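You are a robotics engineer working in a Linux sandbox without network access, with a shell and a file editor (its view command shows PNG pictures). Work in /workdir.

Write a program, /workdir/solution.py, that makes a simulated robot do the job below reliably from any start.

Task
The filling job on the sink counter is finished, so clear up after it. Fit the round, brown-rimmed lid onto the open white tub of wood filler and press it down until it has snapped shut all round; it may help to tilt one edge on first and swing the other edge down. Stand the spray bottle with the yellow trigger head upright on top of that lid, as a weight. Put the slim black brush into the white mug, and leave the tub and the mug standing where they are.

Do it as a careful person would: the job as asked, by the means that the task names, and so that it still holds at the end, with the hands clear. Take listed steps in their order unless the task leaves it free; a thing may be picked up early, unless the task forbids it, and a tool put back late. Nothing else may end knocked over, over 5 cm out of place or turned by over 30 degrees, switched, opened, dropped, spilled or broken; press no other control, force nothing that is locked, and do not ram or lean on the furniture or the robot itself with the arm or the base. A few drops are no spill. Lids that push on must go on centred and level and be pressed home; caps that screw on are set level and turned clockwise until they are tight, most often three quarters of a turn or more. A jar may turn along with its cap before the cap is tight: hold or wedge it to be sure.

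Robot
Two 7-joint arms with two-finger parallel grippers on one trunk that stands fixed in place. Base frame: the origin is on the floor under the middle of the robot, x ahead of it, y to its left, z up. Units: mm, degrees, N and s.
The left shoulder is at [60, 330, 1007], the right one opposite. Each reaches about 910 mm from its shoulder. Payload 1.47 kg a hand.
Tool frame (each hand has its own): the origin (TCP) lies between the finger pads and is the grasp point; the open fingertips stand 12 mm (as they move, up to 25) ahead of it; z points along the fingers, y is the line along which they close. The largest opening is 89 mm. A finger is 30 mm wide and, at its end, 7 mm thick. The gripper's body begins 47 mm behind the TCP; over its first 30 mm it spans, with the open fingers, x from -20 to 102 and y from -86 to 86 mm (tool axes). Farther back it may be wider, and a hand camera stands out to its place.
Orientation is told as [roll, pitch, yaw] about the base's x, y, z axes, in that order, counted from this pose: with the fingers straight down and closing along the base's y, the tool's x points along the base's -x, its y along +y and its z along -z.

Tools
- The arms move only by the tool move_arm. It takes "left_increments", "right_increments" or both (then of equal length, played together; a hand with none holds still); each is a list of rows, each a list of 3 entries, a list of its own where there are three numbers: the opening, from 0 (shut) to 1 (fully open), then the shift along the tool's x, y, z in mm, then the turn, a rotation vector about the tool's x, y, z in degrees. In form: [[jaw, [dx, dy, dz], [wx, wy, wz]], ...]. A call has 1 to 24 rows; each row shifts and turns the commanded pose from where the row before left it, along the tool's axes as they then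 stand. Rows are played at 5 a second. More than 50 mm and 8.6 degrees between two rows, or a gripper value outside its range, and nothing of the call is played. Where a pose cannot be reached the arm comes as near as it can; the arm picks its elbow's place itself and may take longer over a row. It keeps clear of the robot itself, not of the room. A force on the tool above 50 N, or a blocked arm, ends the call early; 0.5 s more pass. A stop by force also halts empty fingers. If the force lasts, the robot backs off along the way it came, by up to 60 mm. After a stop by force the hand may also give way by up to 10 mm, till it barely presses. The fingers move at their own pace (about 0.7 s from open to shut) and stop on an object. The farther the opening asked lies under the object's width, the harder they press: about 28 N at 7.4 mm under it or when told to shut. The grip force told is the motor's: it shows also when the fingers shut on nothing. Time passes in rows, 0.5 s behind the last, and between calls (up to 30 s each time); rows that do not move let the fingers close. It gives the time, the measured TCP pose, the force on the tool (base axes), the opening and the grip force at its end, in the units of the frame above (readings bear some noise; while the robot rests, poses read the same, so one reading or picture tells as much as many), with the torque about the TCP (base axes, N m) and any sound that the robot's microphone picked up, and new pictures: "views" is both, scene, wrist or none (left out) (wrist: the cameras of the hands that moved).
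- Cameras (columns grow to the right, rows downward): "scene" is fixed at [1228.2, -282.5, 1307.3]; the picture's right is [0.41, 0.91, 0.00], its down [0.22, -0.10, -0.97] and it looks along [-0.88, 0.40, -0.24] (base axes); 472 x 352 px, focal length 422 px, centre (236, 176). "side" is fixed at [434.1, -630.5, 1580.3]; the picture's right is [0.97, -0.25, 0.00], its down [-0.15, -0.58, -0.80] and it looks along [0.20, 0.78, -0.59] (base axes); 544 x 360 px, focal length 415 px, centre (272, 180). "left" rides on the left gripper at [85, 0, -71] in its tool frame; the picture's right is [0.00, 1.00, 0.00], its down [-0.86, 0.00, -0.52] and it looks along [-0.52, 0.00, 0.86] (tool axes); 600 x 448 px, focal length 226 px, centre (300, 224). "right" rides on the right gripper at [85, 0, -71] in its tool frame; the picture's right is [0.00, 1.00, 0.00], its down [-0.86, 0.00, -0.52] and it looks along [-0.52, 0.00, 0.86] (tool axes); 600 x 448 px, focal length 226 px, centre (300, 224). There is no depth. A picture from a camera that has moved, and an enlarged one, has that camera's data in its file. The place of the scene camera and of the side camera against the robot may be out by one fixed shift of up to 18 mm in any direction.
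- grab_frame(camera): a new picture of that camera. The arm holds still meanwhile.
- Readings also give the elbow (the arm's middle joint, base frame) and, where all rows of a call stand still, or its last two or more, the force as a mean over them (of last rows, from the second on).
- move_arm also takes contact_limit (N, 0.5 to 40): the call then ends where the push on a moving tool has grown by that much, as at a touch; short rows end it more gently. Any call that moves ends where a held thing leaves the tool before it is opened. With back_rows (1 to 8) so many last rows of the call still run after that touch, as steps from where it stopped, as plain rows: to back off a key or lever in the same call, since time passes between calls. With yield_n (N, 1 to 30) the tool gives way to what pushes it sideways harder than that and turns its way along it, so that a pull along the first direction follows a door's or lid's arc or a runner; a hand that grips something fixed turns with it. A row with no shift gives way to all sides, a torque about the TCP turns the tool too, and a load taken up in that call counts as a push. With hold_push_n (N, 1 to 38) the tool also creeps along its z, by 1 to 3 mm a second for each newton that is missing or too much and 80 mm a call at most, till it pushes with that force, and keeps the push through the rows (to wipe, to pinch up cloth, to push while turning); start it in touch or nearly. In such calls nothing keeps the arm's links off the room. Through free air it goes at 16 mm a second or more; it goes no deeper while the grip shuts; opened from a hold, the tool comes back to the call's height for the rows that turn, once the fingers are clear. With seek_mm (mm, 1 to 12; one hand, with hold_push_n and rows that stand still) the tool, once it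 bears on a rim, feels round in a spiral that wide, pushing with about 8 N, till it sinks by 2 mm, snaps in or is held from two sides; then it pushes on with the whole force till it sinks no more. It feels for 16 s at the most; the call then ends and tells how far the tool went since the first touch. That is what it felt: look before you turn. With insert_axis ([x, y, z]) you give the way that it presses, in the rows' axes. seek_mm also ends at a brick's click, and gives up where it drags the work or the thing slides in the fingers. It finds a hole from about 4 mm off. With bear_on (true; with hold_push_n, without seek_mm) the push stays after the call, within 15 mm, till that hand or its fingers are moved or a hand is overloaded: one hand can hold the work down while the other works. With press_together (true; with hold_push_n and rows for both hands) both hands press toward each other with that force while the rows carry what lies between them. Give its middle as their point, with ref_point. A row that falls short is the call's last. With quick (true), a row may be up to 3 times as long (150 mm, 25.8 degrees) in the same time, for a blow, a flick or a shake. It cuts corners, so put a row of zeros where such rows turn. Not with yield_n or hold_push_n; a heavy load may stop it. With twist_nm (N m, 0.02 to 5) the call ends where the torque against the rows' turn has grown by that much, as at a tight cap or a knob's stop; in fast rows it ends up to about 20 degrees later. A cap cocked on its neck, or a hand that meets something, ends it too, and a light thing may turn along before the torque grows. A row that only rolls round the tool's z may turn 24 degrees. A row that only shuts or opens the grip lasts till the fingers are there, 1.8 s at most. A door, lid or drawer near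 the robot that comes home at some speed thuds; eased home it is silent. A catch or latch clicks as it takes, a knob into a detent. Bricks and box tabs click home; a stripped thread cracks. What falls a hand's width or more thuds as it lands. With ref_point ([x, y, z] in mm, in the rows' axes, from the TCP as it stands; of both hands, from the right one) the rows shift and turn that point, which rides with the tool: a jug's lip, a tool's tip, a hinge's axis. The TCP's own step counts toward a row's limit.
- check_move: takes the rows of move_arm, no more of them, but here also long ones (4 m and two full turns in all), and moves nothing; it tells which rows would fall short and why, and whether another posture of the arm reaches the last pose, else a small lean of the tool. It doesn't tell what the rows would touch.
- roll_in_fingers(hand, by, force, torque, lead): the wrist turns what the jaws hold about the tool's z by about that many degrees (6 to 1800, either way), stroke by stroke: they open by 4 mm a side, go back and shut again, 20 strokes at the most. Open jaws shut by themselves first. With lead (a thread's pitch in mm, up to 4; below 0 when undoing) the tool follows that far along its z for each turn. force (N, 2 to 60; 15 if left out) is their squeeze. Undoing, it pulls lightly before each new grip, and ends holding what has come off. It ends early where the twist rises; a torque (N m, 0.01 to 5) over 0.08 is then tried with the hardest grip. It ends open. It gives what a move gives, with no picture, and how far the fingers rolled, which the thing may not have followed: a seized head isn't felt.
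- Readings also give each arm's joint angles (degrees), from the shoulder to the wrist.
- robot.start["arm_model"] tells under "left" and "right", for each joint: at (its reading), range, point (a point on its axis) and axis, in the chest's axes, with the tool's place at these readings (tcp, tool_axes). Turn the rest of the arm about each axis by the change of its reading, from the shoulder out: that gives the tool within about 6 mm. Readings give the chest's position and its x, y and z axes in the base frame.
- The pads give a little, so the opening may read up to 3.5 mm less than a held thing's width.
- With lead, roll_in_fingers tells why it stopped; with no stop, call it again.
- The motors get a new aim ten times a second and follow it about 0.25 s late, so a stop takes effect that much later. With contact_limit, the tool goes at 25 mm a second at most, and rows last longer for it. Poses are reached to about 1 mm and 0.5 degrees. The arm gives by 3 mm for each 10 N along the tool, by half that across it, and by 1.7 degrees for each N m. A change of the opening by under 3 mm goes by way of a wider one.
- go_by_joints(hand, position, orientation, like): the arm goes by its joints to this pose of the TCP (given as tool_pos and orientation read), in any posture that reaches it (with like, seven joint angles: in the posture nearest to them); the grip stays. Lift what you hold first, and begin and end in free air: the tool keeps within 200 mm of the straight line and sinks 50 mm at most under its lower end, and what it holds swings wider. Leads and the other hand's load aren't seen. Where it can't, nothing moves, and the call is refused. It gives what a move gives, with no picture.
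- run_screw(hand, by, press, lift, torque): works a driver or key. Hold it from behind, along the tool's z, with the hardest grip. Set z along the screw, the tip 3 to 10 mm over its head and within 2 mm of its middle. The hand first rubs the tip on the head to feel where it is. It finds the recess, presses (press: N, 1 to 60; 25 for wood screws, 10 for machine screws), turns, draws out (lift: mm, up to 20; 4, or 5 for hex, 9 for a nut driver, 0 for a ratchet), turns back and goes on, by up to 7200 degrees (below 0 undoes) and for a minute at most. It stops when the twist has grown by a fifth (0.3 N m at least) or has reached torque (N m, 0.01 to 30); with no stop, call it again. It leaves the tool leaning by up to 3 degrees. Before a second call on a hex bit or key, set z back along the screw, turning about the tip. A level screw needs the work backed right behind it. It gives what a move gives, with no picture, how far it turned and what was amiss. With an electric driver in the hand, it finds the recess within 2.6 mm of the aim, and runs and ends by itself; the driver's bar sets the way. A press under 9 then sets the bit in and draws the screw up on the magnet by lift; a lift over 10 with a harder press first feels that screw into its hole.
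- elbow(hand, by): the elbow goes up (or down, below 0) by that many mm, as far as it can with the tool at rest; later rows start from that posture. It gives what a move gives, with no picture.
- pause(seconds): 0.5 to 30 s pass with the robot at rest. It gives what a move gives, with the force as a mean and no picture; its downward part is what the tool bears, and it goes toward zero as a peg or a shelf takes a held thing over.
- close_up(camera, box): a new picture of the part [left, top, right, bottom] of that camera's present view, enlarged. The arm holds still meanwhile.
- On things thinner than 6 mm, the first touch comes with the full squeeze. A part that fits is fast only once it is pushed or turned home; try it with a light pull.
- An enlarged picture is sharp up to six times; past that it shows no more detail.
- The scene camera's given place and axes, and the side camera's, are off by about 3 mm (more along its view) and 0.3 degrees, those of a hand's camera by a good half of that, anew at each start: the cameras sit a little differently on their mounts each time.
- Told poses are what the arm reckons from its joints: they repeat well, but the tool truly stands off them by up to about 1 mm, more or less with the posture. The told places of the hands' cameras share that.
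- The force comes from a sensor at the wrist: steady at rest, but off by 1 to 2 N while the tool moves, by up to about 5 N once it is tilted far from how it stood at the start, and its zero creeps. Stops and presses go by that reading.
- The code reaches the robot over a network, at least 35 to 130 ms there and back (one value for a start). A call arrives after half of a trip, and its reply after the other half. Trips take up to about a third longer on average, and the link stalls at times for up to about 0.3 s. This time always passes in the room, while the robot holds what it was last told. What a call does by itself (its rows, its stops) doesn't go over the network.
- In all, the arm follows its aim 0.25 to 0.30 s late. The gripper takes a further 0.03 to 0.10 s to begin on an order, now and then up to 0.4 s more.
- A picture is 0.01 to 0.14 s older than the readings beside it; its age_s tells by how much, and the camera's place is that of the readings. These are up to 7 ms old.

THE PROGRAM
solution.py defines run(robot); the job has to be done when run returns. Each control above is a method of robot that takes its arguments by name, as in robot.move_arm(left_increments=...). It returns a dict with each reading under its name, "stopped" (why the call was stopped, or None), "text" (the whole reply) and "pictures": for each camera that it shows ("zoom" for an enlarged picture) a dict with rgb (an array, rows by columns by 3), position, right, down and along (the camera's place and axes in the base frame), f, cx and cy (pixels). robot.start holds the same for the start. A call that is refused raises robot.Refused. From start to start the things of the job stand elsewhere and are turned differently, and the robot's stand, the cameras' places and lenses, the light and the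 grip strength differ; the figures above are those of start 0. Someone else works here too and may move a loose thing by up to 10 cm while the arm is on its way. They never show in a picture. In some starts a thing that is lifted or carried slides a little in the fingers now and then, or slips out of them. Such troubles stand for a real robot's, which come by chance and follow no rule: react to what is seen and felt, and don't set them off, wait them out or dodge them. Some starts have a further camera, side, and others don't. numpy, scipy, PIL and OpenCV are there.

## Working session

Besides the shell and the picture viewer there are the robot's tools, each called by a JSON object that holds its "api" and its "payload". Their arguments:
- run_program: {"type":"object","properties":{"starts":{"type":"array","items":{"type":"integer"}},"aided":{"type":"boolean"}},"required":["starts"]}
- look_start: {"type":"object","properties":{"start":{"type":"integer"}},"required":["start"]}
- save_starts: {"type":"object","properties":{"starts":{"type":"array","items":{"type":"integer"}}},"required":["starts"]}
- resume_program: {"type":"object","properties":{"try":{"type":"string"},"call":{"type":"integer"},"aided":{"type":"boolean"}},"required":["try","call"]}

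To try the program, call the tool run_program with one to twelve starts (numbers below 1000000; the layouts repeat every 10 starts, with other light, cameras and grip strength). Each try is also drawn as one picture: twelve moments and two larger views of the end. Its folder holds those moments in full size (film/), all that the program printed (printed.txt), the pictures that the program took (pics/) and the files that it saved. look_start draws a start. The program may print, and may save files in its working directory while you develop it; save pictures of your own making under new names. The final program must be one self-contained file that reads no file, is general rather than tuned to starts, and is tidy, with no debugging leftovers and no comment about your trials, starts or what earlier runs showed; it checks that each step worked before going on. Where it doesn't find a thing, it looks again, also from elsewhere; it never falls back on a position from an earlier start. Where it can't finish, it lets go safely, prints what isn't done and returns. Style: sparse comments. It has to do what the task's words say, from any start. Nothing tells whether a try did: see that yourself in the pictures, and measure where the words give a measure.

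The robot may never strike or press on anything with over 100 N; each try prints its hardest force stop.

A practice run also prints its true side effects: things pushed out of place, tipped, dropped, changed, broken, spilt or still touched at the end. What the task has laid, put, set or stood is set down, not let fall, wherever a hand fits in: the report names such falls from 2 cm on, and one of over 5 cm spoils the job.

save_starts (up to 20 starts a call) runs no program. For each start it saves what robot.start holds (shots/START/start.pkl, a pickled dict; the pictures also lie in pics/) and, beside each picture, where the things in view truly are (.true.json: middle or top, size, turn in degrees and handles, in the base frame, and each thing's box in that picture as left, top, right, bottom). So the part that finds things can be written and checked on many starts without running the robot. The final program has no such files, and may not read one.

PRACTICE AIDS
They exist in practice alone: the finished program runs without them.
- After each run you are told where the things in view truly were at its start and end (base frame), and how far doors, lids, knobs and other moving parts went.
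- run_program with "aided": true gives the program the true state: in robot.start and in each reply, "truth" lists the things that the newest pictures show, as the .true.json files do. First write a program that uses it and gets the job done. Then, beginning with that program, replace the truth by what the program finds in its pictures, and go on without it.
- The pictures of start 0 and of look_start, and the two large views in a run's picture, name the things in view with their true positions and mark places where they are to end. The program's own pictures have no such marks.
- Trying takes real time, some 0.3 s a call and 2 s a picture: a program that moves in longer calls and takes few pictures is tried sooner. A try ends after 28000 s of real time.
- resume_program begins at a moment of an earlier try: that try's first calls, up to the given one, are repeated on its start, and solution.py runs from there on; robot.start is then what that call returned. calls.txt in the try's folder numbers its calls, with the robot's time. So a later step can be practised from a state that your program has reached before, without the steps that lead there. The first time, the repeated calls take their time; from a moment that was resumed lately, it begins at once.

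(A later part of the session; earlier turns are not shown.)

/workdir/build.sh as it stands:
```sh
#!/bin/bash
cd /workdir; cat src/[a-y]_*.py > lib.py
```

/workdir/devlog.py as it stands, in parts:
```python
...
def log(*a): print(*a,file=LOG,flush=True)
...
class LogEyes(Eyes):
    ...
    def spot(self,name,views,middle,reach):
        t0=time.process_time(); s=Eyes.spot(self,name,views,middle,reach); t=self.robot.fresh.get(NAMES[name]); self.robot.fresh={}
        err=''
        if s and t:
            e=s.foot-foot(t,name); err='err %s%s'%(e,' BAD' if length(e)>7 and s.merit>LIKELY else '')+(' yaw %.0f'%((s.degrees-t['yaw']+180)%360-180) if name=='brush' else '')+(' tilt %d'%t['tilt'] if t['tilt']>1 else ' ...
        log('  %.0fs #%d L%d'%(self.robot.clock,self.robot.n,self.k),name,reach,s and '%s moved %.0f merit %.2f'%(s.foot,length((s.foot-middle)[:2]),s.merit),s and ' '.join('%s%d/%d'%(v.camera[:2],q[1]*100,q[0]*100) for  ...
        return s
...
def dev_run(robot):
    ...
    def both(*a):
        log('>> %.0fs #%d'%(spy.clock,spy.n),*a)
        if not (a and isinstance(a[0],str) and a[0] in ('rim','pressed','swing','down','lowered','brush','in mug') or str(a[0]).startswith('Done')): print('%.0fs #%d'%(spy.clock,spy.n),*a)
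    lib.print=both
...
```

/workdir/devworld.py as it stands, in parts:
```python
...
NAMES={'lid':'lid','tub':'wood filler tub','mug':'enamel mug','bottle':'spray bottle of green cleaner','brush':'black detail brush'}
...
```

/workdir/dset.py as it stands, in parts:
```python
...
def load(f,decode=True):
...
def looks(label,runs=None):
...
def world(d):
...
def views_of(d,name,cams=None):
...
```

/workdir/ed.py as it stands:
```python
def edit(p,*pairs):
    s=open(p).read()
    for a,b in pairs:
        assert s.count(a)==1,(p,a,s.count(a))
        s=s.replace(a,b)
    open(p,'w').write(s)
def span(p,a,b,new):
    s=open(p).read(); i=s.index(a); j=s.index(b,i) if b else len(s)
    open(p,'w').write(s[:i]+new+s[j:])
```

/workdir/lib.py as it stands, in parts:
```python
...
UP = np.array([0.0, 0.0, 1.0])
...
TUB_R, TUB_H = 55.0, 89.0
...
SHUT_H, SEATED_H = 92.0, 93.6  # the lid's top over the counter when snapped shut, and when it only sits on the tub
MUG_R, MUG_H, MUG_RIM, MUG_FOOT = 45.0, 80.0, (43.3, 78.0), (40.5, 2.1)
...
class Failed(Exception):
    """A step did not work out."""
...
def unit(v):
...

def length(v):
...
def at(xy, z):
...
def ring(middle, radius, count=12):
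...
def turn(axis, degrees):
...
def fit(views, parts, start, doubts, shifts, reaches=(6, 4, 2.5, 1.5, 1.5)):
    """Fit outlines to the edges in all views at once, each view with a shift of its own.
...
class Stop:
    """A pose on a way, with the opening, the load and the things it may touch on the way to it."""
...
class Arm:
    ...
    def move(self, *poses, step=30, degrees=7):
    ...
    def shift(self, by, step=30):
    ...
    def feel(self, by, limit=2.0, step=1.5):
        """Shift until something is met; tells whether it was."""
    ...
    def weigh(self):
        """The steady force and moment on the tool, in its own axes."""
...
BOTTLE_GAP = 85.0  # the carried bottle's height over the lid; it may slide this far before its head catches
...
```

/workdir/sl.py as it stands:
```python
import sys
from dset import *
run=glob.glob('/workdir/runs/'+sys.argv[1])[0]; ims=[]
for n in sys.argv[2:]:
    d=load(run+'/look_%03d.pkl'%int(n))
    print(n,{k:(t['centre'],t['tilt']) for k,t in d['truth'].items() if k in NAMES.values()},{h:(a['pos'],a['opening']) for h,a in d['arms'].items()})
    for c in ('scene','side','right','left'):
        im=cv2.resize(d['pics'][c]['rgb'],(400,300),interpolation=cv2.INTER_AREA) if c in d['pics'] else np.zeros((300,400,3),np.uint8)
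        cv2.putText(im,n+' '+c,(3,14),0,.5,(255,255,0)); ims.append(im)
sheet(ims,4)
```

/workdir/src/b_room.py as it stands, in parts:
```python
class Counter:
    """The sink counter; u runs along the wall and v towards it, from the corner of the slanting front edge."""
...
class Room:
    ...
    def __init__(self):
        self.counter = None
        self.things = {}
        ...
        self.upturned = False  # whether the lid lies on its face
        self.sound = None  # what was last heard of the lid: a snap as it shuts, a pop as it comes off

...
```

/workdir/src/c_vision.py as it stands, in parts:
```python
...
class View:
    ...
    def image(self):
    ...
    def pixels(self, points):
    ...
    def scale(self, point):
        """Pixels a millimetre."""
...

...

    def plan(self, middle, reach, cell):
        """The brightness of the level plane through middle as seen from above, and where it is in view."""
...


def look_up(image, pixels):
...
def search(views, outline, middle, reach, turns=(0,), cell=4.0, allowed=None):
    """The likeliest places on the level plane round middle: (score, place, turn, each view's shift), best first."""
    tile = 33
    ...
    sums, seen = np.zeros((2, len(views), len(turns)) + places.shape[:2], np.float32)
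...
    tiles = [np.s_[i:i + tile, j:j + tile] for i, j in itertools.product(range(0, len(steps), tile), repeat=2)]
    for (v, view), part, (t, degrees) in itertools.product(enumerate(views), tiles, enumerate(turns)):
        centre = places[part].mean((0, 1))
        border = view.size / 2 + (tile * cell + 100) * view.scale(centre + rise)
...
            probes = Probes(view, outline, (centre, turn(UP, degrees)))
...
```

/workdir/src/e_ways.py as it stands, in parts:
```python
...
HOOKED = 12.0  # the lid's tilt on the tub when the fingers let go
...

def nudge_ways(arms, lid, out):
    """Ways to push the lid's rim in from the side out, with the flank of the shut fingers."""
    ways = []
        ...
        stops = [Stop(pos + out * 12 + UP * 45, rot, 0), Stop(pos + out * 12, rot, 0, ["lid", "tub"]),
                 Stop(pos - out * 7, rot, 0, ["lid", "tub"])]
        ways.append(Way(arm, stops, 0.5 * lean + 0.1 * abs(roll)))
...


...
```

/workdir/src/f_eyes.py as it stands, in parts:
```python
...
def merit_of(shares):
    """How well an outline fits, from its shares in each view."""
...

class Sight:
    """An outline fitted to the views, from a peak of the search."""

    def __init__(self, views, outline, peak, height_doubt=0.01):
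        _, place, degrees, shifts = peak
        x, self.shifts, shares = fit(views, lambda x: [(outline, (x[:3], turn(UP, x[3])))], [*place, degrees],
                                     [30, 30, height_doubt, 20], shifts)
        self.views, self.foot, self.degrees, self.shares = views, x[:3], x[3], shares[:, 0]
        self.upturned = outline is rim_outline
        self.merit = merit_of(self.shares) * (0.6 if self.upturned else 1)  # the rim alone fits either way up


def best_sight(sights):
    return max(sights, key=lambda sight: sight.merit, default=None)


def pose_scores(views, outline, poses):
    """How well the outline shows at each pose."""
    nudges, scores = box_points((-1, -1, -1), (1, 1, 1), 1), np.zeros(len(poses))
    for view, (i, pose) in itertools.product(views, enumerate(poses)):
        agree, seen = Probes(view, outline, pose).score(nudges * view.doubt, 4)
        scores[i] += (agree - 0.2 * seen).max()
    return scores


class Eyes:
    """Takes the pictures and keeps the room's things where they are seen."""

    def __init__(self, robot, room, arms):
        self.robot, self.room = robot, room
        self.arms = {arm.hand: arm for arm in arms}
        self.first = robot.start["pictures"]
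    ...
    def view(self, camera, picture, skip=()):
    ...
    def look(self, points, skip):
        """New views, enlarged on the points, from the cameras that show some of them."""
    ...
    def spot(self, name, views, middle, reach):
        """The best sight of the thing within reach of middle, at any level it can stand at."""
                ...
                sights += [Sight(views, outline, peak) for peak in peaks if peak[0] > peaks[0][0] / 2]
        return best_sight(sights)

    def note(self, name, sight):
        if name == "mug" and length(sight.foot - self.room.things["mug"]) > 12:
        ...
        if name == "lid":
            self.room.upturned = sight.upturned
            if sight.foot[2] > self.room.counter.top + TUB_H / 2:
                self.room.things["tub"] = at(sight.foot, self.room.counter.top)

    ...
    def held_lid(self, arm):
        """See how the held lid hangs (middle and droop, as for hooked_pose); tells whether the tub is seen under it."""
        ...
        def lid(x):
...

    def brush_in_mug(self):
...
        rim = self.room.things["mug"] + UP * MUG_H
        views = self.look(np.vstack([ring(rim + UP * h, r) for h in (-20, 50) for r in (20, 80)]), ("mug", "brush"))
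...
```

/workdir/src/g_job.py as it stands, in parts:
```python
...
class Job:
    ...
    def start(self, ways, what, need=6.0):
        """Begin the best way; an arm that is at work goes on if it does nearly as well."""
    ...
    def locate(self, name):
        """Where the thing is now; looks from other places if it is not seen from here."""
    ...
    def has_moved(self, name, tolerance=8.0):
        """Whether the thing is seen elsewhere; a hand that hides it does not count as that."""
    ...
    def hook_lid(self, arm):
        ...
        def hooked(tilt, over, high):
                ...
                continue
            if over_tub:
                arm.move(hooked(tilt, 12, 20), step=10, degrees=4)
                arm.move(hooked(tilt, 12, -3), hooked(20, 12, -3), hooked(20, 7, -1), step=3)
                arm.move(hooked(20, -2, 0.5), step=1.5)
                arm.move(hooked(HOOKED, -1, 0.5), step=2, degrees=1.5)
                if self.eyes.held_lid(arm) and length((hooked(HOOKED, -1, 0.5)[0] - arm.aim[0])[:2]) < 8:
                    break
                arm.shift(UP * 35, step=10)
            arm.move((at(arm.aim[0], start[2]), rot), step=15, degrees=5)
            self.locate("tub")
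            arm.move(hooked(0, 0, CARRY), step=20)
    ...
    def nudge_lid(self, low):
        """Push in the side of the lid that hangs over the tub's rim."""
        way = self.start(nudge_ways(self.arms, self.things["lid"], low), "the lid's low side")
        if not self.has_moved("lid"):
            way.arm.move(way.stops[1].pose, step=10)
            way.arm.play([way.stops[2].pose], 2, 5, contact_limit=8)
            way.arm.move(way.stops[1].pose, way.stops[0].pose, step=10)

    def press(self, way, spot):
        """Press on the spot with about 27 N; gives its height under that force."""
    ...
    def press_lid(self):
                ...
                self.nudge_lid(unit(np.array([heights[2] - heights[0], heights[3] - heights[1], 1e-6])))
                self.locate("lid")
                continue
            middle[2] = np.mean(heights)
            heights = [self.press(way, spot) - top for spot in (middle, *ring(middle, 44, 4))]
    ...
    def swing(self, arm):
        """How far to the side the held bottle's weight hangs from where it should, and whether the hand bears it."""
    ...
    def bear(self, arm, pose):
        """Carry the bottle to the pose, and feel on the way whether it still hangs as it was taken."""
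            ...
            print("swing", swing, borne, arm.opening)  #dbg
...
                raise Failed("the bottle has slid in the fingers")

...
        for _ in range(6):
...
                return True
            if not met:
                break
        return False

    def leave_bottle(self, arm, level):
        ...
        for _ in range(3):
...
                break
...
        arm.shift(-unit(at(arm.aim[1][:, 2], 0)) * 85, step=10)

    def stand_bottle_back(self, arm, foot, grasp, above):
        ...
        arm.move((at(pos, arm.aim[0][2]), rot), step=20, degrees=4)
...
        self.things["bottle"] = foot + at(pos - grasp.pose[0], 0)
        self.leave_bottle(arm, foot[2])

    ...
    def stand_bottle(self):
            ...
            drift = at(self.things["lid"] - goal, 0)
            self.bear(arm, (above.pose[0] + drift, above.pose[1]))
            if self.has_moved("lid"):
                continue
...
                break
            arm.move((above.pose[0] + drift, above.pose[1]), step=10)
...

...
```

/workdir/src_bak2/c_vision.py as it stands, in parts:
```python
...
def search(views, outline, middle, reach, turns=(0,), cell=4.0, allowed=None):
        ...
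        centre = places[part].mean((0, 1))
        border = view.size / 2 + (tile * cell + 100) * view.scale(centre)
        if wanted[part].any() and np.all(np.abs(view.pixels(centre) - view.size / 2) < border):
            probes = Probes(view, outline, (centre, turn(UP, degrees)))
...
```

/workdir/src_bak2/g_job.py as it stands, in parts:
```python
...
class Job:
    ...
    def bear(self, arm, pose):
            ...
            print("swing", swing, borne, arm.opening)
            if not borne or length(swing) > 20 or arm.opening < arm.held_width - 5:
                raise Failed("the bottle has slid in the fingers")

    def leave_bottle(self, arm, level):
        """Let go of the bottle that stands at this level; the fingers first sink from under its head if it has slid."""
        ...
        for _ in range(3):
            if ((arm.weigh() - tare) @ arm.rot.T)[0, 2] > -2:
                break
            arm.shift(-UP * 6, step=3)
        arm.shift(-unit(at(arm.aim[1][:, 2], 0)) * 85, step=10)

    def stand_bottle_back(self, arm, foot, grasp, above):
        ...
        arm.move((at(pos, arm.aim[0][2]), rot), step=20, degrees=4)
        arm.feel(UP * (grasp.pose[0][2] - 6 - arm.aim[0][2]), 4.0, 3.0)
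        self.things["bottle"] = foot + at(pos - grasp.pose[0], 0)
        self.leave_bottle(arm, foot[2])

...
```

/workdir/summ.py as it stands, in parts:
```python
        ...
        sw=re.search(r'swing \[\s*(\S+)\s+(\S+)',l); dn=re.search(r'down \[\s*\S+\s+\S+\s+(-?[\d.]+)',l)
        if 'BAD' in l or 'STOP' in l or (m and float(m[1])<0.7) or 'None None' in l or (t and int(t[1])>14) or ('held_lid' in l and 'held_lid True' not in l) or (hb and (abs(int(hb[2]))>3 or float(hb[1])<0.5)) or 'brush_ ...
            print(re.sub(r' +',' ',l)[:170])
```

```bash
cd /workdir && export OMP_NUM_THREADS=1 && python - <<'E'
from ed import *
edit('src/c_vision.py',
("""    tiles = [np.s_[i:i + tile, j:j + tile]""","""    rise = UP * np.vstack([edge[0] for edge in outline(at((400, 0), 400))])[:, 2].mean()
    tiles = [np.s_[i:i + tile, j:j + tile]"""),
("""(tile * cell + 100) * view.scale(centre)
        if wanted[part].any() and np.all(np.abs(view.pixels(centre) - view.size / 2) < border):""",
"""(tile * cell + 100) * view.scale(centre + rise)
        if wanted[part].any() and np.all(np.abs(view.pixels(centre + rise) - view.size / 2) < border):"""))
span('src/f_eyes.py','    def brush_in_mug(self):',None,'''    def brush_in_mug(self):
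        """Whether two cameras see the brush leaning on the mug's rim from inside."""
        rim = self.room.things["mug"] + UP * MUG_H
        views = self.look(np.vstack([ring(rim + UP * h, r) for h in (-20, 50) for r in (20, 80)]), ("mug", "brush"))
        axes = np.array([turn(UP, bearing) @ turn([0, 1, 0], -slope)[:, 0]
                         for bearing, slope in itertools.product(range(0, 360, 5), (40, 48, 56, 64))])
        lines = (rim + unit(axes * [1, 1, 0]) * 36)[:, None] + axes[:, None] * np.linspace(-14, 32, 9)[:, None]
        shares = np.sort([view.dark_share(lines) for view in views], 0)
        self.log = shares[-2].max() if len(views) > 1 else 0  #dbg
        return len(views) > 1 and shares[-2].max() > 0.48
''')
edit('src/c_vision.py',("""    def plan(self, middle, reach, cell):""",'''    def dark_share(self, lines):
        """For rows of points along lines, the share at which something at least pencil thick is darker than both sides."""
        middle = lines.mean((0, 1))
        across = unit(np.cross(lines[:, -1] - lines[:, 0], middle - self.eye))[:, None]
        light = cv2.GaussianBlur(self.image[..., 0], (0, 0), max(0.5, self.scale(middle)))
        bands = np.array([look_up(light, self.pixels(lines + across * off)) for off in range(-26, 27, 2)])
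        seen = look_up(self.nearest, self.pixels(lines)) > length(middle - self.eye)
        darker = np.array([np.minimum(bands[k:k + 8].max(0), bands[k + 15:k + 23].max(0)) - bands[k + 10:k + 13].max(0)
                           for k in range(5)])
        return (np.clip((darker - 0.35) / 0.25, 0, 1) * seen).mean(2).max(0)

    def plan(self, middle, reach, cell):'''))
edit('src/g_job.py',
("""            if not borne or length(swing) > 20 or arm.opening < arm.held_width - 5:
                raise Failed("the bottle has slid in the fingers")
        return swing
""",'''            if not borne or length(swing) > 25 or arm.opening < arm.held_width - 5:
                raise Failed("the bottle has slid in the fingers")

    def lower_bottle(self, arm, lowest):
        """Lower the hand, to this height at most, until it no longer bears the bottle; tells whether it came to that."""
        for _ in range(6):
            met = arm.feel(UP * (lowest - arm.aim[0][2]), 4.0, 3.0)
            print("lowered", met, arm.pos[2] - lowest, ((arm.weigh() - arm.load.tare) @ arm.rot.T)[0], arm.opening)  #dbg
            if not self.swing(arm)[1]:
                return True
            if not met:
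                break
        return False
'''),
("""            if ((arm.weigh() - tare) @ arm.rot.T)[0, 2] > -2:
                break
            arm.shift(-UP * 6, step=3)
""","""            push = ((arm.weigh() - tare) @ arm.rot.T)[0, 2]
            if abs(push) < 2.5:
                break
            arm.shift(UP * math.copysign(6, push), step=3)
"""),
("""        arm.feel(UP * (grasp.pose[0][2] - 6 - arm.aim[0][2]), 4.0, 3.0)
""","""        self.lower_bottle(arm, grasp.pose[0][2] - 8)
"""),
("""            swing = self.bear(arm, (above.pose[0] + drift, above.pose[1]))
            if self.has_moved("lid"):
                continue
            if length(swing) > 11:
                arm.shift(-swing, step=10)
            met = arm.feel(-UP * (BOTTLE_GAP + 8), 4.0, 3.0)
            if met and not self.has_moved("lid", 12):
""","""            self.bear(arm, (above.pose[0] + drift, above.pose[1]))
            if self.has_moved("lid"):
                continue
            if self.lower_bottle(arm, above.pose[0][2] - BOTTLE_GAP - 8) and not self.has_moved("lid", 12):
"""))
edit('devlog.py',("'swing','down',","'swing','down','lowered',"))
edit('summ.py',("swing|down|","swing|down|lowered|"))
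E
./build.sh; sed -E 's/ +/ /g' runs/045_start59/log.txt | cut -c1-200 | sed -n '8,50p'; grep -h " rim " runs/03[56]*/log.txt runs/045*/log.txt | sed -E 's/.*rim//' | tr '\n' ' '
```

```text
 40s #21 L2 mug 16 [735.8 -9.2 943.7] moved 2 merit 2.08 sc75/100 ri81/96 le82/100 si86/100 err [ 0.8 0.1 -1.3] 0.1s
 40s #25 L3 bottle 16 [579.1 181.2 943.7] moved 3 merit 1.21 sc61/100 ri37/53 le65/100 si62/100 err [ 1.1 0.2 -1.3] 0.2s
 handle 120 118.0
 40s #33 L5 brush 380 [564.7 21.1 948.4] moved 93 merit 2.45 sc53/53 ri100/100 le100/100 si97/100 err [ 2.4 2.4 -1.6] yaw 1 10.8s
 40s #37 L6 brush 16 [564.7 20.6 948.4] moved 1 merit 1.69 sc34/53 ri86/100 le82/100 si72/100 err [ 2.3 1.9 -1.6] yaw 1 0.5s
 40s #41 L7 lid 16 [ 496. -239.4 943.7] moved 1 merit 2.46 sc68/100 ri97/100 le100/100 si99/100 err [-0. 0.6 -1.6] 0.1s
 40s #45 L8 tub 16 [ 625.5 -142.8 943.7] moved 0 merit 2.53 sc93/100 ri96/100 le88/100 si94/100 err [ 0.5 0.2 -1.3] 0.2s
 67s #52 L9 lid 16 [ 495.5 -239.8 943.7] moved 1 merit 2.04 sc61/100 ri77/83 le97/97 si73/73 err [-0.5 0.2 -1.6] 0.1s
 72s #58 L10 lid 16 [ 496. -239.7 943.7] moved 0 merit 1.70 sc51/85 ri69/77 le81/81 si59/61 err [-0. -0.7 -1.6] 0.1s
counter [ 400.7 -352.3 944.9] -45.5
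 79s #65 L11 lid 16 [ 446.4 -228. 944.9] moved 5 merit 1.96 sc55/100 ri75/79 le93/95 si76/77 err [-0.6 0. -0.4] 0.1s
 83s #71 L12 lid 16 [ 446.9 -227.9 944.9] moved 0 merit 1.61 sc40/85 ri71/77 le79/79 si60/61 err [-0.1 0.1 -0.4] 0.1s
 87s #78 L13 lid 16 [ 443.1 -228.9 944.9] moved 2 merit 2.00 sc57/100 ri79/83 le97/97 si72/73 err [-0.9 0.1 -0.4] 0.1s
>> 97s #81 the left hand did not get there (out of reach)
 100s #87 L14 tub 16 [ 625. -142.7 944.9] moved 0 merit 2.51 sc93/100 ri94/100 le89/100 si92/100 err [ 0. 0.3 -0.1] 0.2s
 100s #91 L15 mug 16 [735.2 -8.9 944.9] moved 1 merit 1.98 sc70/100 ri77/90 le83/100 si82/96 err [ 0.1 0.4 -0.1] 0.1s
 100s #95 L16 bottle 16 [578.2 183. 944.9] moved 2 merit 1.43 sc69/100 ri58/100 le55/100 si78/100 err [ 0.2 2. -0.1] 0.1s
 100s #99 L17 lid 16 [ 443.1 -228.4 944.9] moved 1 merit 2.35 sc59/100 ri98/100 le97/100 si98/100 err [-0.9 0.6 -0.4] 0.1s
 100s #103 L18 tub 16 [ 625.1 -142.7 944.9] moved 0 merit 2.52 sc93/100 ri94/100 le89/100 si94/100 err [ 0.1 0.3 -0.1] 0.2s
 118s #112 L19 lid 16 [ 442.3 -228.5 944.9] moved 1 merit 2.32 sc70/100 ri98/100 le84/100 si98/100 err [-1.7 0.5 -0.4] 0.1s
 121s #117 L20 lid 16 [ 442.2 -228.5 944.9] moved 1 merit 2.06 sc73/100 ri84/85 le72/100 si88/89 err [-1.8 0.5 -0.4] 0.1s
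 130s #125 L21 held_lid True [ -0. 0. 62. 9. 624.6 -142.6] sc82/100,95/100 ri23/65,47/53 le52/64,66/66 si76/81,91/100 rel err [-0.6 -0.1 -0.1] true rel [ 0. 0. 201.] tilt 9
 133s #130 L22 held_lid True [ 0.1 -0. 62.2 9. 624.6 -142.4] sc82/100,93/100 ri27/73,38/50 le55/60,87/96 si70/83,66/100 rel err [-0.3 -0.1 -0.3] true rel [ 0. 0. 136.] tilt 9
 143s #138 L23 held_lid True [ -0.1 0.1 62.1 4. 624.4 -142.6] sc81/100,79/100 ri38/77,19/46 le60/60,72/84 si71/89,58/100 rel err [-0.4 -0.2 -0.9] true rel [ 1. 0. 107.] tilt 7
 161s #152 L24 lid 16 [ 613.1 -140.9 1027.4] moved 11 merit 0.10 sc26/76 ri38/100 le27/87 si21/88 err [ 1.1 -0.9 -4.9] tilt 6 0.1s
 161s #156 L25 lid 130 [ 611.2 -140.2 1027.4] moved 13 merit 0.34 sc30/100 ri38/100 le41/87 si37/92 err [-0.8 -0.2 -4.9] tilt 6 0.5s
 161s #160 L26 lid 16 [ 613.1 -139.3 1027.4] moved 2 merit -0.04 sc21/75 ri31/98 le22/85 si17/81 err [ 1.1 0.7 -4.9] tilt 6 0.1s
 170s #167 L27 lid 16 [ 617.5 -140.5 1027.4] moved 7 merit 0.11 sc23/76 ri37/100 le34/100 si25/96 err [ 5.5 -0.5 -4.9] tilt 6 0.2s
 170s #171 L28 lid 380 [ 612.9 -139.5 1027.4] moved 127 merit 0.48 sc34/100 ri38/100 le41/100 si53/100 err [ 0.9 0.5 -4.9] tilt 6 1.3s
 170s #175 L29 lid 16 [ 612.4 -139. 1027.4] moved 1 merit 0.10 sc22/76 ri40/100 le28/100 si26/89 err [ 0.4 1. -4.9] tilt 6 0.1s
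 186s #186 L30 lid 16 [ 611.4 -139.5 1027.4] moved 13 merit 0.06 sc24/76 ri32/89 le31/100 si26/96 err [-0.6 0.5 -4.9] tilt 6 0.1s
 186s #190 L31 lid 380 [ 613.1 -139.8 1027.4] moved 128 merit 0.54 sc36/100 ri44/100 le41/100 si52/100 err [ 1.1 0.2 -4.9] tilt 6 1.5s
 186s #194 L32 lid 16 [ 611.3 -139.4 1027.4] moved 2 merit 0.16 sc25/76 ri41/98 le26/100 si30/88 err [-0.7 0.6 -4.9] tilt 6 0.1s
 194s #201 L33 lid 16 [ 612.4 -139.4 1027.4] moved 12 merit 0.03 sc25/76 ri32/100 le24/84 si26/96 err [ 0.4 0.6 -4.9] tilt 6 0.1s
 194s #205 L34 lid 380 [ 612.6 -139.8 1027.4] moved 127 merit 0.46 sc34/100 ri37/100 le35/83 si53/100 err [ 0.6 0.2 -4.9] tilt 6 1.3s
 194s #209 L35 lid 16 [ 612.2 -139.5 1027.4] moved 1 merit 0.01 sc21/76 ri33/100 le24/84 si24/89 err [ 0.2 0.5 -4.9] tilt 6 0.1s
 202s #215 L36 lid 16 [ 612. -139.5 1027.4] moved 13 merit 0.10 sc25/76 ri36/89 le27/100 si26/96 err [ 0. 0.5 -4.9] tilt 6 0.2s
 202s #219 L37 lid 380 [ 613.4 -139.8 1027.4] moved 128 merit 0.61 sc35/100 ri46/100 le46/100 si52/100 err [ 1.4 0.2 -4.9] tilt 6 1.2s
 202s #223 L38 lid 16 [ 612.8 -139.4 1027.4] moved 1 merit 0.01 sc21/76 ri33/100 le26/100 si26/89 err [ 0.8 0.6 -4.9] tilt 6 0.1s
 209s #229 L39 lid 16 [ 613.1 -140.4 1027.4] moved 11 merit 0.04 sc24/76 ri35/100 le27/100 si27/96 err [ 1.1 -0.4 -4.9] tilt 6 0.1s
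 209s #233 L40 lid 380 [ 613.2 -139.5 1027.4] moved 128 merit 0.55 sc36/100 ri43/100 le44/100 si50/100 err [ 1.2 0.5 -4.9] tilt 6 1.3s
 209s #237 L41 lid 16 [ 612.2 -139.7 1027.4] moved 1 merit 0.00 sc20/76 ri34/100 le25/100 si25/88 err [ 0.2 0.3 -4.9] tilt 6 0.1s
 216s #243 L42 lid 16 [ 612.4 -139.6 1027.4] moved 12 merit 0.04 sc25/76 ri35/100 le25/100 si26/96 err [ 0.4 0.4 -4.9] tilt 6 0.1s
 [93.5 97.7 98.9 96.2]  [94.  94.6 94.5 94.7]  [91.4 91.3 91.8 91.7]  [92.6 92.4 92.8 92.9]  [91.2 91.2 91.7 91.9]  [92.4 92.2 92.3 92.6]  [94.1 94.1 94.1 94.1]  [92.2 91.9 92.4 92.3]  [94.2 94.3 94.3 94.3]  [93.7 94.  93.8 93.7]  [91.9 91.7 92.  92.3]  [92.8 92.9 92.3 92. ]  [93.2 93.2 92.4 92.6]  [92.8 92.7 92.8 93. ]  [ 93.6  97.9 100.5  95.2]  [92.8 92.5 92.9 93.2]  [92.5 93.1 93.3 93. ]  [92.2 92.7 92.  92.2] 
```

```bash
cd /workdir && for r in runs/045_*; do echo == $r; grep -A1 "held_lid" $r/log.txt | grep -v "^--" | sed -E 's/ +/ /g; s/ (sc|ri|le|si)[0-9,\/]+//g' | cut -c1-170 | tail -n 3; grep " rim " $r/log.txt | sed -E 's/.*rim//' | tr '\n' ' '; echo; done; OMP_NUM_THREADS=1 python sl.py 045_start59 23 24 27
```

```text
== runs/045_start101
 112s #98 L15 held_lid True [ 0.3 -0. 62.6 2.1 684.4 -173. ] rel err [-0.4 -1.1 -0.4] true rel [ 1. 1. 143.] tilt 2
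 123s #106 L16 held_lid True [ -0.2 0.3 63.1 2.2 684.1 -172.7] rel err [-0.3 0.4 -0.6] true rel [ 2. -1. 101.] tilt 12
 144s #121 L17 lid 16 [ 682. -171.9 1027.4] moved 2 merit 1.60 err [-2. 2.1 -1.9] 0.2s
 [93.2 93.2 92.4 92.6] 
== runs/045_start105
 120s #119 L19 held_lid True [ 0.3 0.8 63.2 1.5 663.8 -139. ] rel err [0.4 0.7 0.2] true rel [ 0. -1. 143.] tilt 1
 130s #127 L20 held_lid True [ 0.1 0.1 63.1 1.6 663. -139.1] rel err [-0.5 0.2 -0.6] true rel [ 2. -1. 102.] tilt 12
 148s #141 L21 lid 16 [ 659.8 -137.7 1027.1] moved 4 merit 1.89 err [-0.2 0.3 -2.2] 0.1s
 [92.8 92.7 92.8 93. ] 
== runs/045_start56
 118s #110 L17 held_lid True [ -0.2 0.3 62.6 2.5 656.9 -139.7] rel err [-0.2 -0.3 -0.9] true rel [ 1. 0. 143.] tilt 2
 128s #118 L18 held_lid True [ -0.2 0.4 62.8 2.1 656.3 -139.4] rel err [-0.3 0.3 -0.5] true rel [ 2. -1. 102.] tilt 12
 146s #132 L19 lid 16 [ 658.7 -143.2 1027.3] moved 5 merit 0.25 err [ 3.7 -4.2 -5. ] tilt 4 0.1s
 [ 93.6  97.9 100.5  95.2]  [92.8 92.5 92.9 93.2] 
== runs/045_start57
 122s #118 L19 held_lid True [ -2.3 -0.4 62.3 1.6 717.8 -142.6] rel err [-0.7 -0.4 -0.6] true rel [ 0. -1. 143.] tilt 1
 132s #126 L20 held_lid True [ -2.2 -0.9 61.5 1.8 716.6 -142.3] rel err [-0.4 -0.7 -0. ] true rel [ 1. 0. 102.] tilt 12
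 151s #140 L21 lid 16 [ 716. -142.9 1027.5] moved 1 merit 1.83 err [ 3. 0.1 -1.8] 0.1s
 [92.5 93.1 93.3 93. ] 
== runs/045_start58
 115s #118 L19 held_lid True [ -0.3 -0.5 62.4 2.1 625.7 -175.7] rel err [-0. 0. -0.3] true rel [ 0. -1. 143.] tilt 2
 125s #126 L20 held_lid True [ 0.1 -0.2 61.1 2.1 625.7 -175.6] rel err [-1.6 -0.8 0. ] true rel [ 1. -1. 102.] tilt 12
 143s #140 L21 lid 16 [ 624.6 -174.9 1027.9] moved 1 merit 1.59 err [-3.4 0.1 -1.4] 0.2s
 [92.2 92.7 92.  92.2] 
== runs/045_start59
 133s #130 L22 held_lid True [ 0.1 -0. 62.2 9. 624.6 -142.4] rel err [-0.3 -0.1 -0.3] true rel [ 0. 0. 136.] tilt 9
 143s #138 L23 held_lid True [ -0.1 0.1 62.1 4. 624.4 -142.6] rel err [-0.4 -0.2 -0.9] true rel [ 1. 0. 107.] tilt 7
 161s #152 L24 lid 16 [ 613.1 -140.9 1027.4] moved 11 merit 0.10 err [ 1.1 -0.9 -4.9] tilt 6 0.1s

23 {'wood filler tub': ([625.0, -143.0, 990.0], 0), 'spray bottle of green cleaner': ([578.0, 181.0, 1064.0], 0), 'lid': ([626.0, -143.0, 1052.0], 7), 'black detail brush': ([570.0, 19.0, 949.0], 1), 'enamel mug': ([728.0, 4.0, 985.0], 0)} {'right': (array([ 311. , -251.6, 1349.4]), 0.0), 'left': (array([ 564.3, -131.6, 1058.3]), 9.1)}
24 {'wood filler tub': ([625.0, -143.0, 990.0], 0), 'spray bottle of green cleaner': ([578.0, 181.0, 1064.0], 0), 'lid': ([612.0, -140.0, 1037.0], 6), 'black detail brush': ([570.0, 19.0, 949.0], 1), 'enamel mug': ([728.0, 4.0, 985.0], 0)} {'right': (array([ 311. , -251.6, 1349.4]), 0.0), 'left': (array([ 618.9, -138.5, 1109.5]), 0.0)}
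27 {'wood filler tub': ([625.0, -143.0, 990.0], 0), 'spray bottle of green cleaner': ([578.0, 181.0, 1064.0], 0), 'lid': ([612.0, -140.0, 1037.0], 6), 'black detail brush': ([570.0, 19.0, 949.0], 1), 'enamel mug': ([728.0, 4.0, 985.0], 0)} {'right': (array([ 311. , -251.6, 1349.4]), 0.0), 'left': (array([ 308.6,  241.3, 1354.9]), 0.0)}
```

View /workdir/pics/m.png

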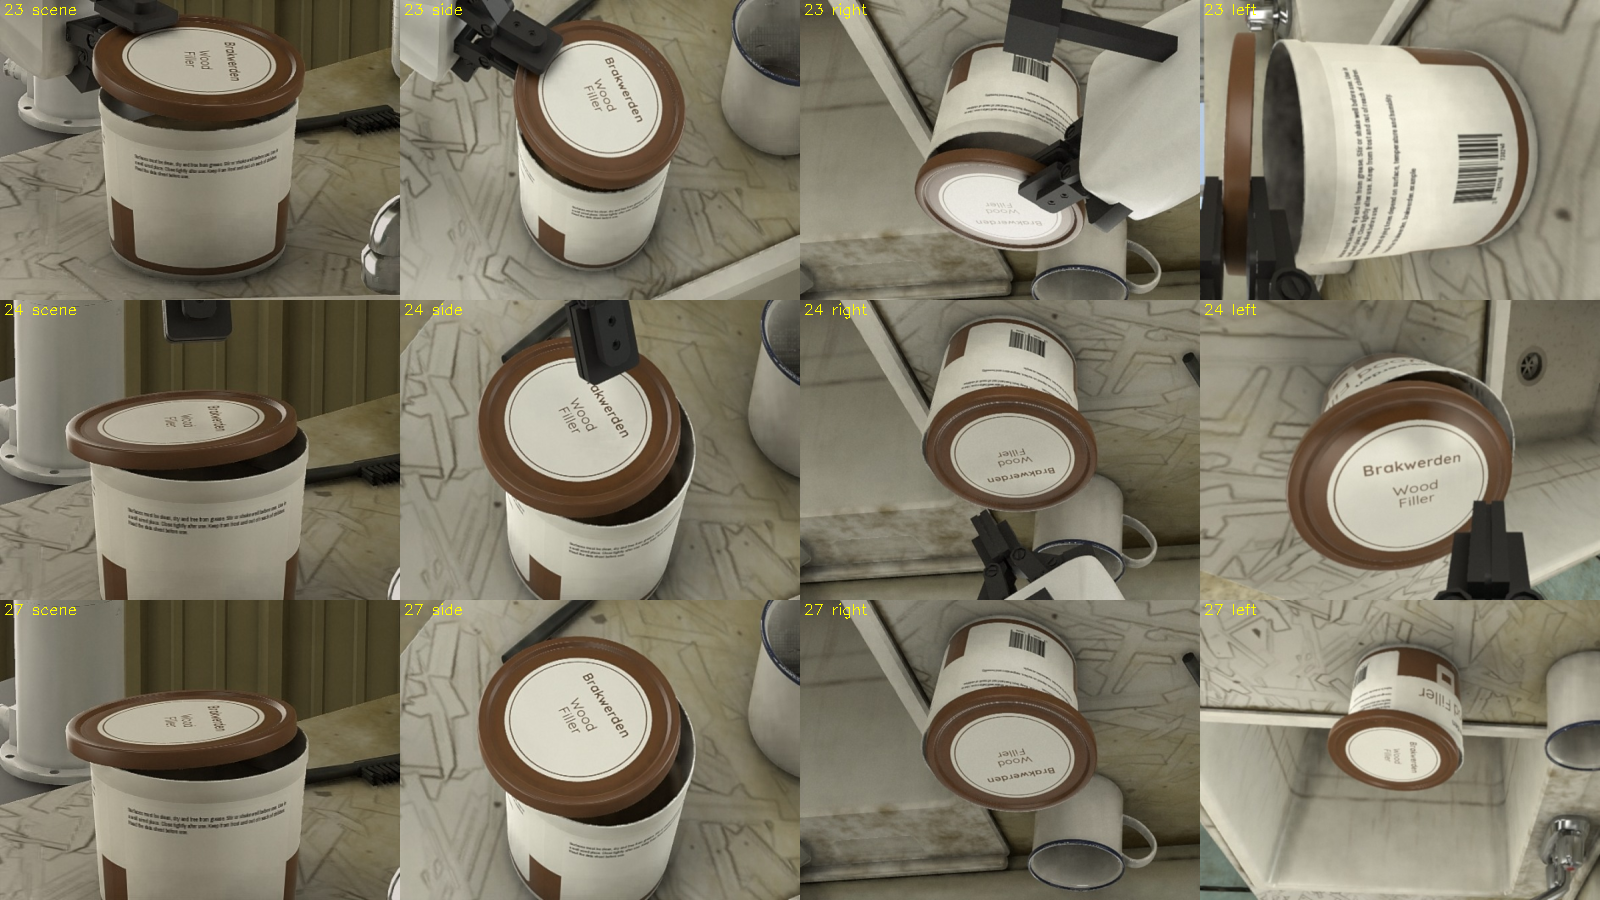

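```bash
cd /workdir && export OMP_NUM_THREADS=1 && python - <<'E'
from ed import *
span('src/f_eyes.py','class Sight:','def best_sight','''class Sight:
    """An outline fitted to the views, from a peak of the search."""

    upturned, low_side = False, None

    def __init__(self, views, outline, peak, height_doubt=0.01):
        _, place, degrees, shifts = peak
        x, self.shifts, shares = fit(views, lambda x: [(outline, (x[:3], turn(UP, x[3])))], [*place, degrees],
                                     [30, 30, height_doubt, 20], shifts)
        self.views, self.foot, self.degrees, self.shares = views, x[:3], x[3], shares[:, 0]
        self.upturned, self.base = outline is rim_outline, self.foot
        self.merit = merit_of(self.shares) * (0.6 if self.upturned else 1)  # the rim alone fits either way up


class AskewSight(Sight):
    """The lid lying loose on the tub (its base), with a tilt and a place of its own."""

    def __init__(self, views, peak, tub):
        def parts(x):
            axes = Rotation.from_rotvec([-x[4], x[3], 0], degrees=True).as_matrix()
            return [(lid_outline, (x[:3], axes)), (wall_outline, (at(x[5:], tub[2]), np.eye(3)))]

        x, self.shifts, shares = fit(views, parts, [*peak[1], 0, 0, *tub[:2]], [30, 30, 3, 5, 5, 15, 15], peak[3],
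                                     (9, 6, 4, 2.5, 1.5, 1.5))
        self.views, self.foot, self.base, self.shares = views, x[:3], at(x[5:], tub[2]), shares.mean(1)
        self.low_side = unit(at(x[3:5], 1e-6))
        self.merit = merit_of(self.shares) * 0.8 * (length(x[3:5]) > 2.5)
        self.x = x  #dbg


''')
edit('src/f_eyes.py',
("""        return best_sight(sights)

    def note""","""        tub = self.room.things["tub"]
        if name == "lid" and length(tub + UP * TUB_H - middle) < reach + 45 and all(sight.merit < 1 for sight in sights):
            sights += [AskewSight(views, peak, tub) for peak in search(views, lid_outline, tub + UP * (TUB_H - 2), 32)[:1]]
        return best_sight(sights)

    def note"""),
("""            self.room.upturned = sight.upturned
""","""            self.room.upturned, self.room.low_side = sight.upturned, sight.low_side
"""),
("""at(sight.foot, self.room.counter.top)""","""at(sight.base, self.room.counter.top)"""))
edit('src/b_room.py',("""        self.sound = None""","""        self.low_side = None  # where it hangs over, if it lies askew on the tub
        self.sound = None"""))
edit('src/e_ways.py',
("def nudge_ways(arms, lid, out):","def nudge_ways(arms, lid, out, far):"),
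("Ways to push the lid's rim in from the side out, with","Ways to push the lid's rim so far in from the side out, with"),
("Stop(pos - out * 7, rot","Stop(pos - out * far, rot"))
edit('src/g_job.py',
("""        way = self.start(nudge_ways(self.arms, self.things["lid"], low), "the lid's low side")
""","""        far = max(2, (self.things["lid"] - self.things["tub"]) @ low) + 4
        way = self.start(nudge_ways(self.arms, self.things["lid"], low, far), "the lid's low side")
"""),
("""            way.arm.move(way.stops[1].pose, way.stops[0].pose, step=10)
""","""            way.arm.move(way.stops[1].pose, way.stops[0].pose, step=10)
        self.locate("lid")
"""),
("""                continue
            middle = at(middle + drift, top + SEATED_H)
""","""                continue
            if self.room.low_side is not None and attempt < 3:
                self.nudge_lid(self.room.low_side)
                continue
            middle = at(middle + drift, top + SEATED_H)
"""),
("""                self.locate("lid")
                continue
            middle[2]""","""                continue
            middle[2]"""),
("""                if self.eyes.held_lid(arm) and length((hooked(HOOKED, -1, 0.5)[0] - arm.aim[0])[:2]) < 8:
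                    break
""","""                if self.eyes.held_lid(arm) and length((hooked(HOOKED, -1, 0.5)[0] - arm.aim[0])[:2]) < 8:
                    if lid.droop < droop - 1.5:
                        arm.move(hooked(HOOKED, 5, 0.5), hooked(HOOKED, -1.5, 0.5), step=1.5, degrees=1.5)
                    break
"""),
("""            if over_tub:
                arm.move(hooked(tilt, 12, 20)""","""            if over_tub:
                droop = lid.droop
                arm.move(hooked(tilt, 12, 20)"""))
edit('devlog.py',("""        err=''
        if s and t:""","""        err=''
        if s and s.low_side is not None: log('    askew',s.x)
        if s and t:"""))
E
./build.sh; cat > t_askew.py <<'E'
from dset import *
import sys,time
class E(Eyes):
    def __init__(s,room): s.room=room
def views_cal(d,name):
    vs=views_of(d,name)
    for v in vs:
        if v.camera in d['offsets']: v.eye=v.eye-d['offsets'][v.camera]; v.doubt=4.
    return vs
n=0
for r in sorted(glob.glob('/workdir/runs/0[34][56]_*')):
    if not os.path.exists(r+'/start.pkl'): continue
    k=0
    for f in looks('lid',[r]):
        d=load(f); t=d['truth'].get('lid')
        if not t or not 1025<t['centre'][2]<1045 or any(a['load'] and a['load'][0]=='lid' for a in d['arms'].values()) or not d['pics']: continue
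        k+=1
        if k>7: break
        room,arms=world(d); room.counter=Counter(*d['counter']); room.things['tub']=d['things']['tub']
        vs=views_cal(d,'lid')
        for sub in (vs,[v for v in vs if v.camera!='side']):
            s=E(room).spot('lid',sub,d['things']['lid'],16); n+=1
            tub=d['truth'].get(NAMES['tub'])
            if t['tilt']>1 or not s or s.low_side is not None: print(f[14:-4],len(sub),'true',np.array(t['centre'])-(tub['centre'] if tub else 0),t['tilt'],'->',s and (round(s.merit,2),s.low_side is not None and ((s.foot-s.base).round(1),s.x[3:5].round(1))))
print(n)
E
python t_askew.py
```

```text
035_start10/look_018 4 true [ 3. -1. 47.] 4 -> (1.28, (array([ 2.3, -0.4, 87.4]), array([ 3.7, -1. ])))
035_start10/look_018 3 true [ 3. -1. 47.] 4 -> (1.01, (array([ 2.4, -0.4, 87.2]), array([ 3.7, -1. ])))
035_start10/look_019 4 true [ 3. -1. 47.] 4 -> (1.5, (array([ 2.3, -0.3, 87.3]), array([ 3.5, -1.1])))
035_start10/look_019 3 true [ 3. -1. 47.] 4 -> (1.13, (array([ 2.4, -0.4, 87.1]), array([ 3.5, -1. ])))
035_start10/look_020 4 true [ 3. -1. 47.] 4 -> (1.29, (array([ 2.3, -0.4, 87.3]), array([ 3.7, -1. ])))
035_start10/look_020 3 true [ 3. -1. 47.] 4 -> (1.04, (array([ 2.4, -0.3, 87.2]), array([ 3.7, -1. ])))
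035_start10/look_021 3 true [ 2.  0. 47.] 4 -> (0.91, (array([ 1.4, -0.1, 87. ]), array([ 3.4, -0.3])))
035_start10/look_021 2 true [ 2.  0. 47.] 4 -> (0.79, (array([ 1.4, -0.1, 86.9]), array([ 3.5, -0.2])))
035_start10/look_022 4 true [ 2.  0. 47.] 4 -> (1.17, (array([ 1.5, -0.1, 86.8]), array([ 3.3, -0.3])))
035_start10/look_022 3 true [ 2.  0. 47.] 4 -> (0.94, (array([ 1.6, -0.2, 86.7]), array([ 3.3, -0.3])))
035_start10/look_023 3 true [ 2.  0. 47.] 4 -> (0.91, (array([ 1.4, -0.1, 87. ]), array([ 3.4, -0.3])))
035_start10/look_023 2 true [ 2.  0. 47.] 4 -> (0.79, (array([ 1.5, -0.1, 86.9]), array([ 3.5, -0.2])))
035_start36/look_018 4 true [ 1.  0. 47.] 3 -> (1.33, (array([ 0.3, -0. , 86.7]), array([ 2.9, -0.4])))
035_start36/look_018 3 true [ 1.  0. 47.] 3 -> (0.96, (array([-0.4,  0.6, 87.2]), array([ 3. , -0.4])))
036_start43/look_017 4 true [ 0. -1. 47.] 3 -> (1.23, (array([ 0.2, -0. , 86.9]), array([ 2.1, -2.5])))
036_start43/look_017 3 true [ 0. -1. 47.] 3 -> (0.93, (array([-0. ,  0.5, 87.3]), array([ 2.1, -2.5])))
045_start56/look_019 4 true [ 2.  0. 47.] 4 -> (1.26, (array([ 1.5, -0.5, 87.1]), array([ 4. , -0.6])))
045_start56/look_019 3 true [ 2.  0. 47.] 4 -> (1.0, (array([-0.3,  1.9, 88.8]), array([ 4. , -0.7])))
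045_start56/look_020 4 true [ 2.  0. 47.] 4 -> (1.46, (array([ 1.4, -0.4, 87. ]), array([ 3.9, -0.5])))
045_start56/look_020 3 true [ 2.  0. 47.] 4 -> (1.17, (array([ 0.6,  0.4, 87.5]), array([ 3.9, -0.5])))
045_start56/look_021 4 true [ 2.  0. 47.] 4 -> (1.3, (array([ 1.5, -0.4, 87.1]), array([ 4. , -0.6])))
045_start56/look_021 3 true [ 2.  0. 47.] 4 -> (0.99, (array([-0.2,  1.6, 88.6]), array([ 3.9, -0.6])))
045_start56/look_022 4 true [ 2.  0. 47.] 4 -> (1.54, (array([ 1.3, -0.3, 87.3]), array([ 4. , -0.6])))
045_start56/look_022 3 true [ 2.  0. 47.] 4 -> (1.21, (array([ 1.3, -0.3, 87.4]), array([ 3.9, -0.5])))
045_start56/look_023 4 true [ 2.  0. 47.] 4 -> (1.24, False)
045_start56/look_023 3 true [ 2.  0. 47.] 4 -> (1.36, (array([ 1.4, -0.6, 87.3]), array([ 3.4, -0.3])))
045_start56/look_024 4 true [ 2.  0. 47.] 4 -> (1.54, (array([ 1.4, -0.3, 87.3]), array([ 4. , -0.6])))
045_start56/look_024 3 true [ 2.  0. 47.] 4 -> (1.21, (array([ 1.2, -0.2, 87.4]), array([ 3.9, -0.6])))
045_start56/look_025 3 true [ 0.  0. 47.] 4 -> (0.93, (array([-5.4,  6.7, 92.3]), array([ 0.3, -3.9])))
045_start56/look_025 2 true [ 0.  0. 47.] 4 -> (0.85, (array([ 0.3, -0.8, 86.7]), array([ 0.1, -3.7])))
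045_start59/look_024 4 true [-13.   3.  47.] 6 -> (1.12, (array([-13.4,   2.5,  87.7]), array([-6.1,  1.1])))
045_start59/look_024 3 true [-13.   3.  47.] 6 -> (0.87, (array([-13.6,   2.3,  87.6]), array([-5.9,  1.2])))
045_start59/look_025 4 true [-13.   3.  47.] 6 -> (1.34, (array([-13.4,   2.3,  87.3]), array([-5.9,  1.2])))
045_start59/look_025 3 true [-13.   3.  47.] 6 -> (1.03, (array([-13.5,   2.1,  87.1]), array([-5.8,  1.2])))
045_start59/look_026 4 true [-13.   3.  47.] 6 -> (1.07, (array([-13.4,   2.5,  87.7]), array([-6.1,  1.1])))
045_start59/look_026 3 true [-13.   3.  47.] 6 -> (0.84, (array([-13.6,   2.3,  87.6]), array([-6. ,  1.2])))
045_start59/look_027 4 true [-13.   3.  47.] 6 -> (1.47, (array([-13.1,   2.5,  87.3]), array([-6.1,  1.1])))
045_start59/look_027 3 true [-13.   3.  47.] 6 -> (1.18, (array([-12.9,   2.4,  87. ]), array([-6. ,  1.1])))
045_start59/look_028 4 true [-13.   3.  47.] 6 -> (1.24, (array([-13.8,   2.7,  86.7]), array([-5.7,  0.7])))
045_start59/look_028 3 true [-13.   3.  47.] 6 -> (0.99, (array([-13.6,   2.6,  86.7]), array([-5.8,  0.7])))
045_start59/look_029 4 true [-13.   3.  47.] 6 -> (1.44, (array([-13.1,   2.6,  87.3]), array([-6.1,  1.1])))
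045_start59/look_029 3 true [-13.   3.  47.] 6 -> (1.16, (array([-12.9,   2.4,  87.1]), array([-6.1,  1.1])))
045_start59/look_030 4 true [-13.   3.  47.] 6 -> (1.42, (array([-13.3,   3. ,  87.6]), array([-6.1,  1.1])))
045_start59/look_030 3 true [-13.   3.  47.] 6 -> (1.1, (array([-13.2,   2.9,  87.5]), array([-5.9,  1.1])))
214
```

```bash
cd /workdir && export OMP_NUM_THREADS=1 && python - <<'E'
from ed import *
edit('src/g_job.py',("""            if self.room.low_side is not None and attempt < 3:""","""            if self.room.low_side is not None and length((self.things["lid"] - self.things["tub"])[:2]) > 4 and attempt < 4:"""))
E
./build.sh; python sl.py 045_start101 58 61 66
```

```text
58 {'wood filler tub': ([685.0, -174.0, 990.0], 0), 'spray bottle of green cleaner': ([685.0, -172.0, 1157.0], 0), 'lid': ([685.0, -174.0, 1033.0], 0), 'black detail brush': ([621.0, -19.0, 952.0], 90), 'enamel mug': ([723.0, -1.0, 985.0], 0)} {'right': (array([ 322. , -303.4, 1415.5]), 0.0), 'left': (array([ 309.8,  240.8, 1357.9]), 17.1)}
61 {'wood filler tub': ([685.0, -174.0, 990.0], 0), 'spray bottle of green cleaner': ([685.0, -172.0, 1157.0], 0), 'lid': ([685.0, -174.0, 1033.0], 0), 'black detail brush': ([621.0, -19.0, 952.0], 90), 'enamel mug': ([723.0, -1.0, 985.0], 0)} {'right': (array([ 496. , -199.2, 1273.1]), 0.0), 'left': (array([ 309.8,  240.8, 1357.9]), 17.1)}
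66 {'wood filler tub': ([685.0, -174.0, 990.0], 0), 'spray bottle of green cleaner': ([685.0, -172.0, 1157.0], 0), 'lid': ([685.0, -174.0, 1033.0], 0), 'black detail brush': ([621.0, -19.0, 952.0], 90), 'enamel mug': ([723.0, -1.0, 985.0], 0)} {'right': (array([ 497.8, -163.4, 1299.9]), 0.0), 'left': (array([ 303.9,  225. , 1426.5]), 17.1)}
```

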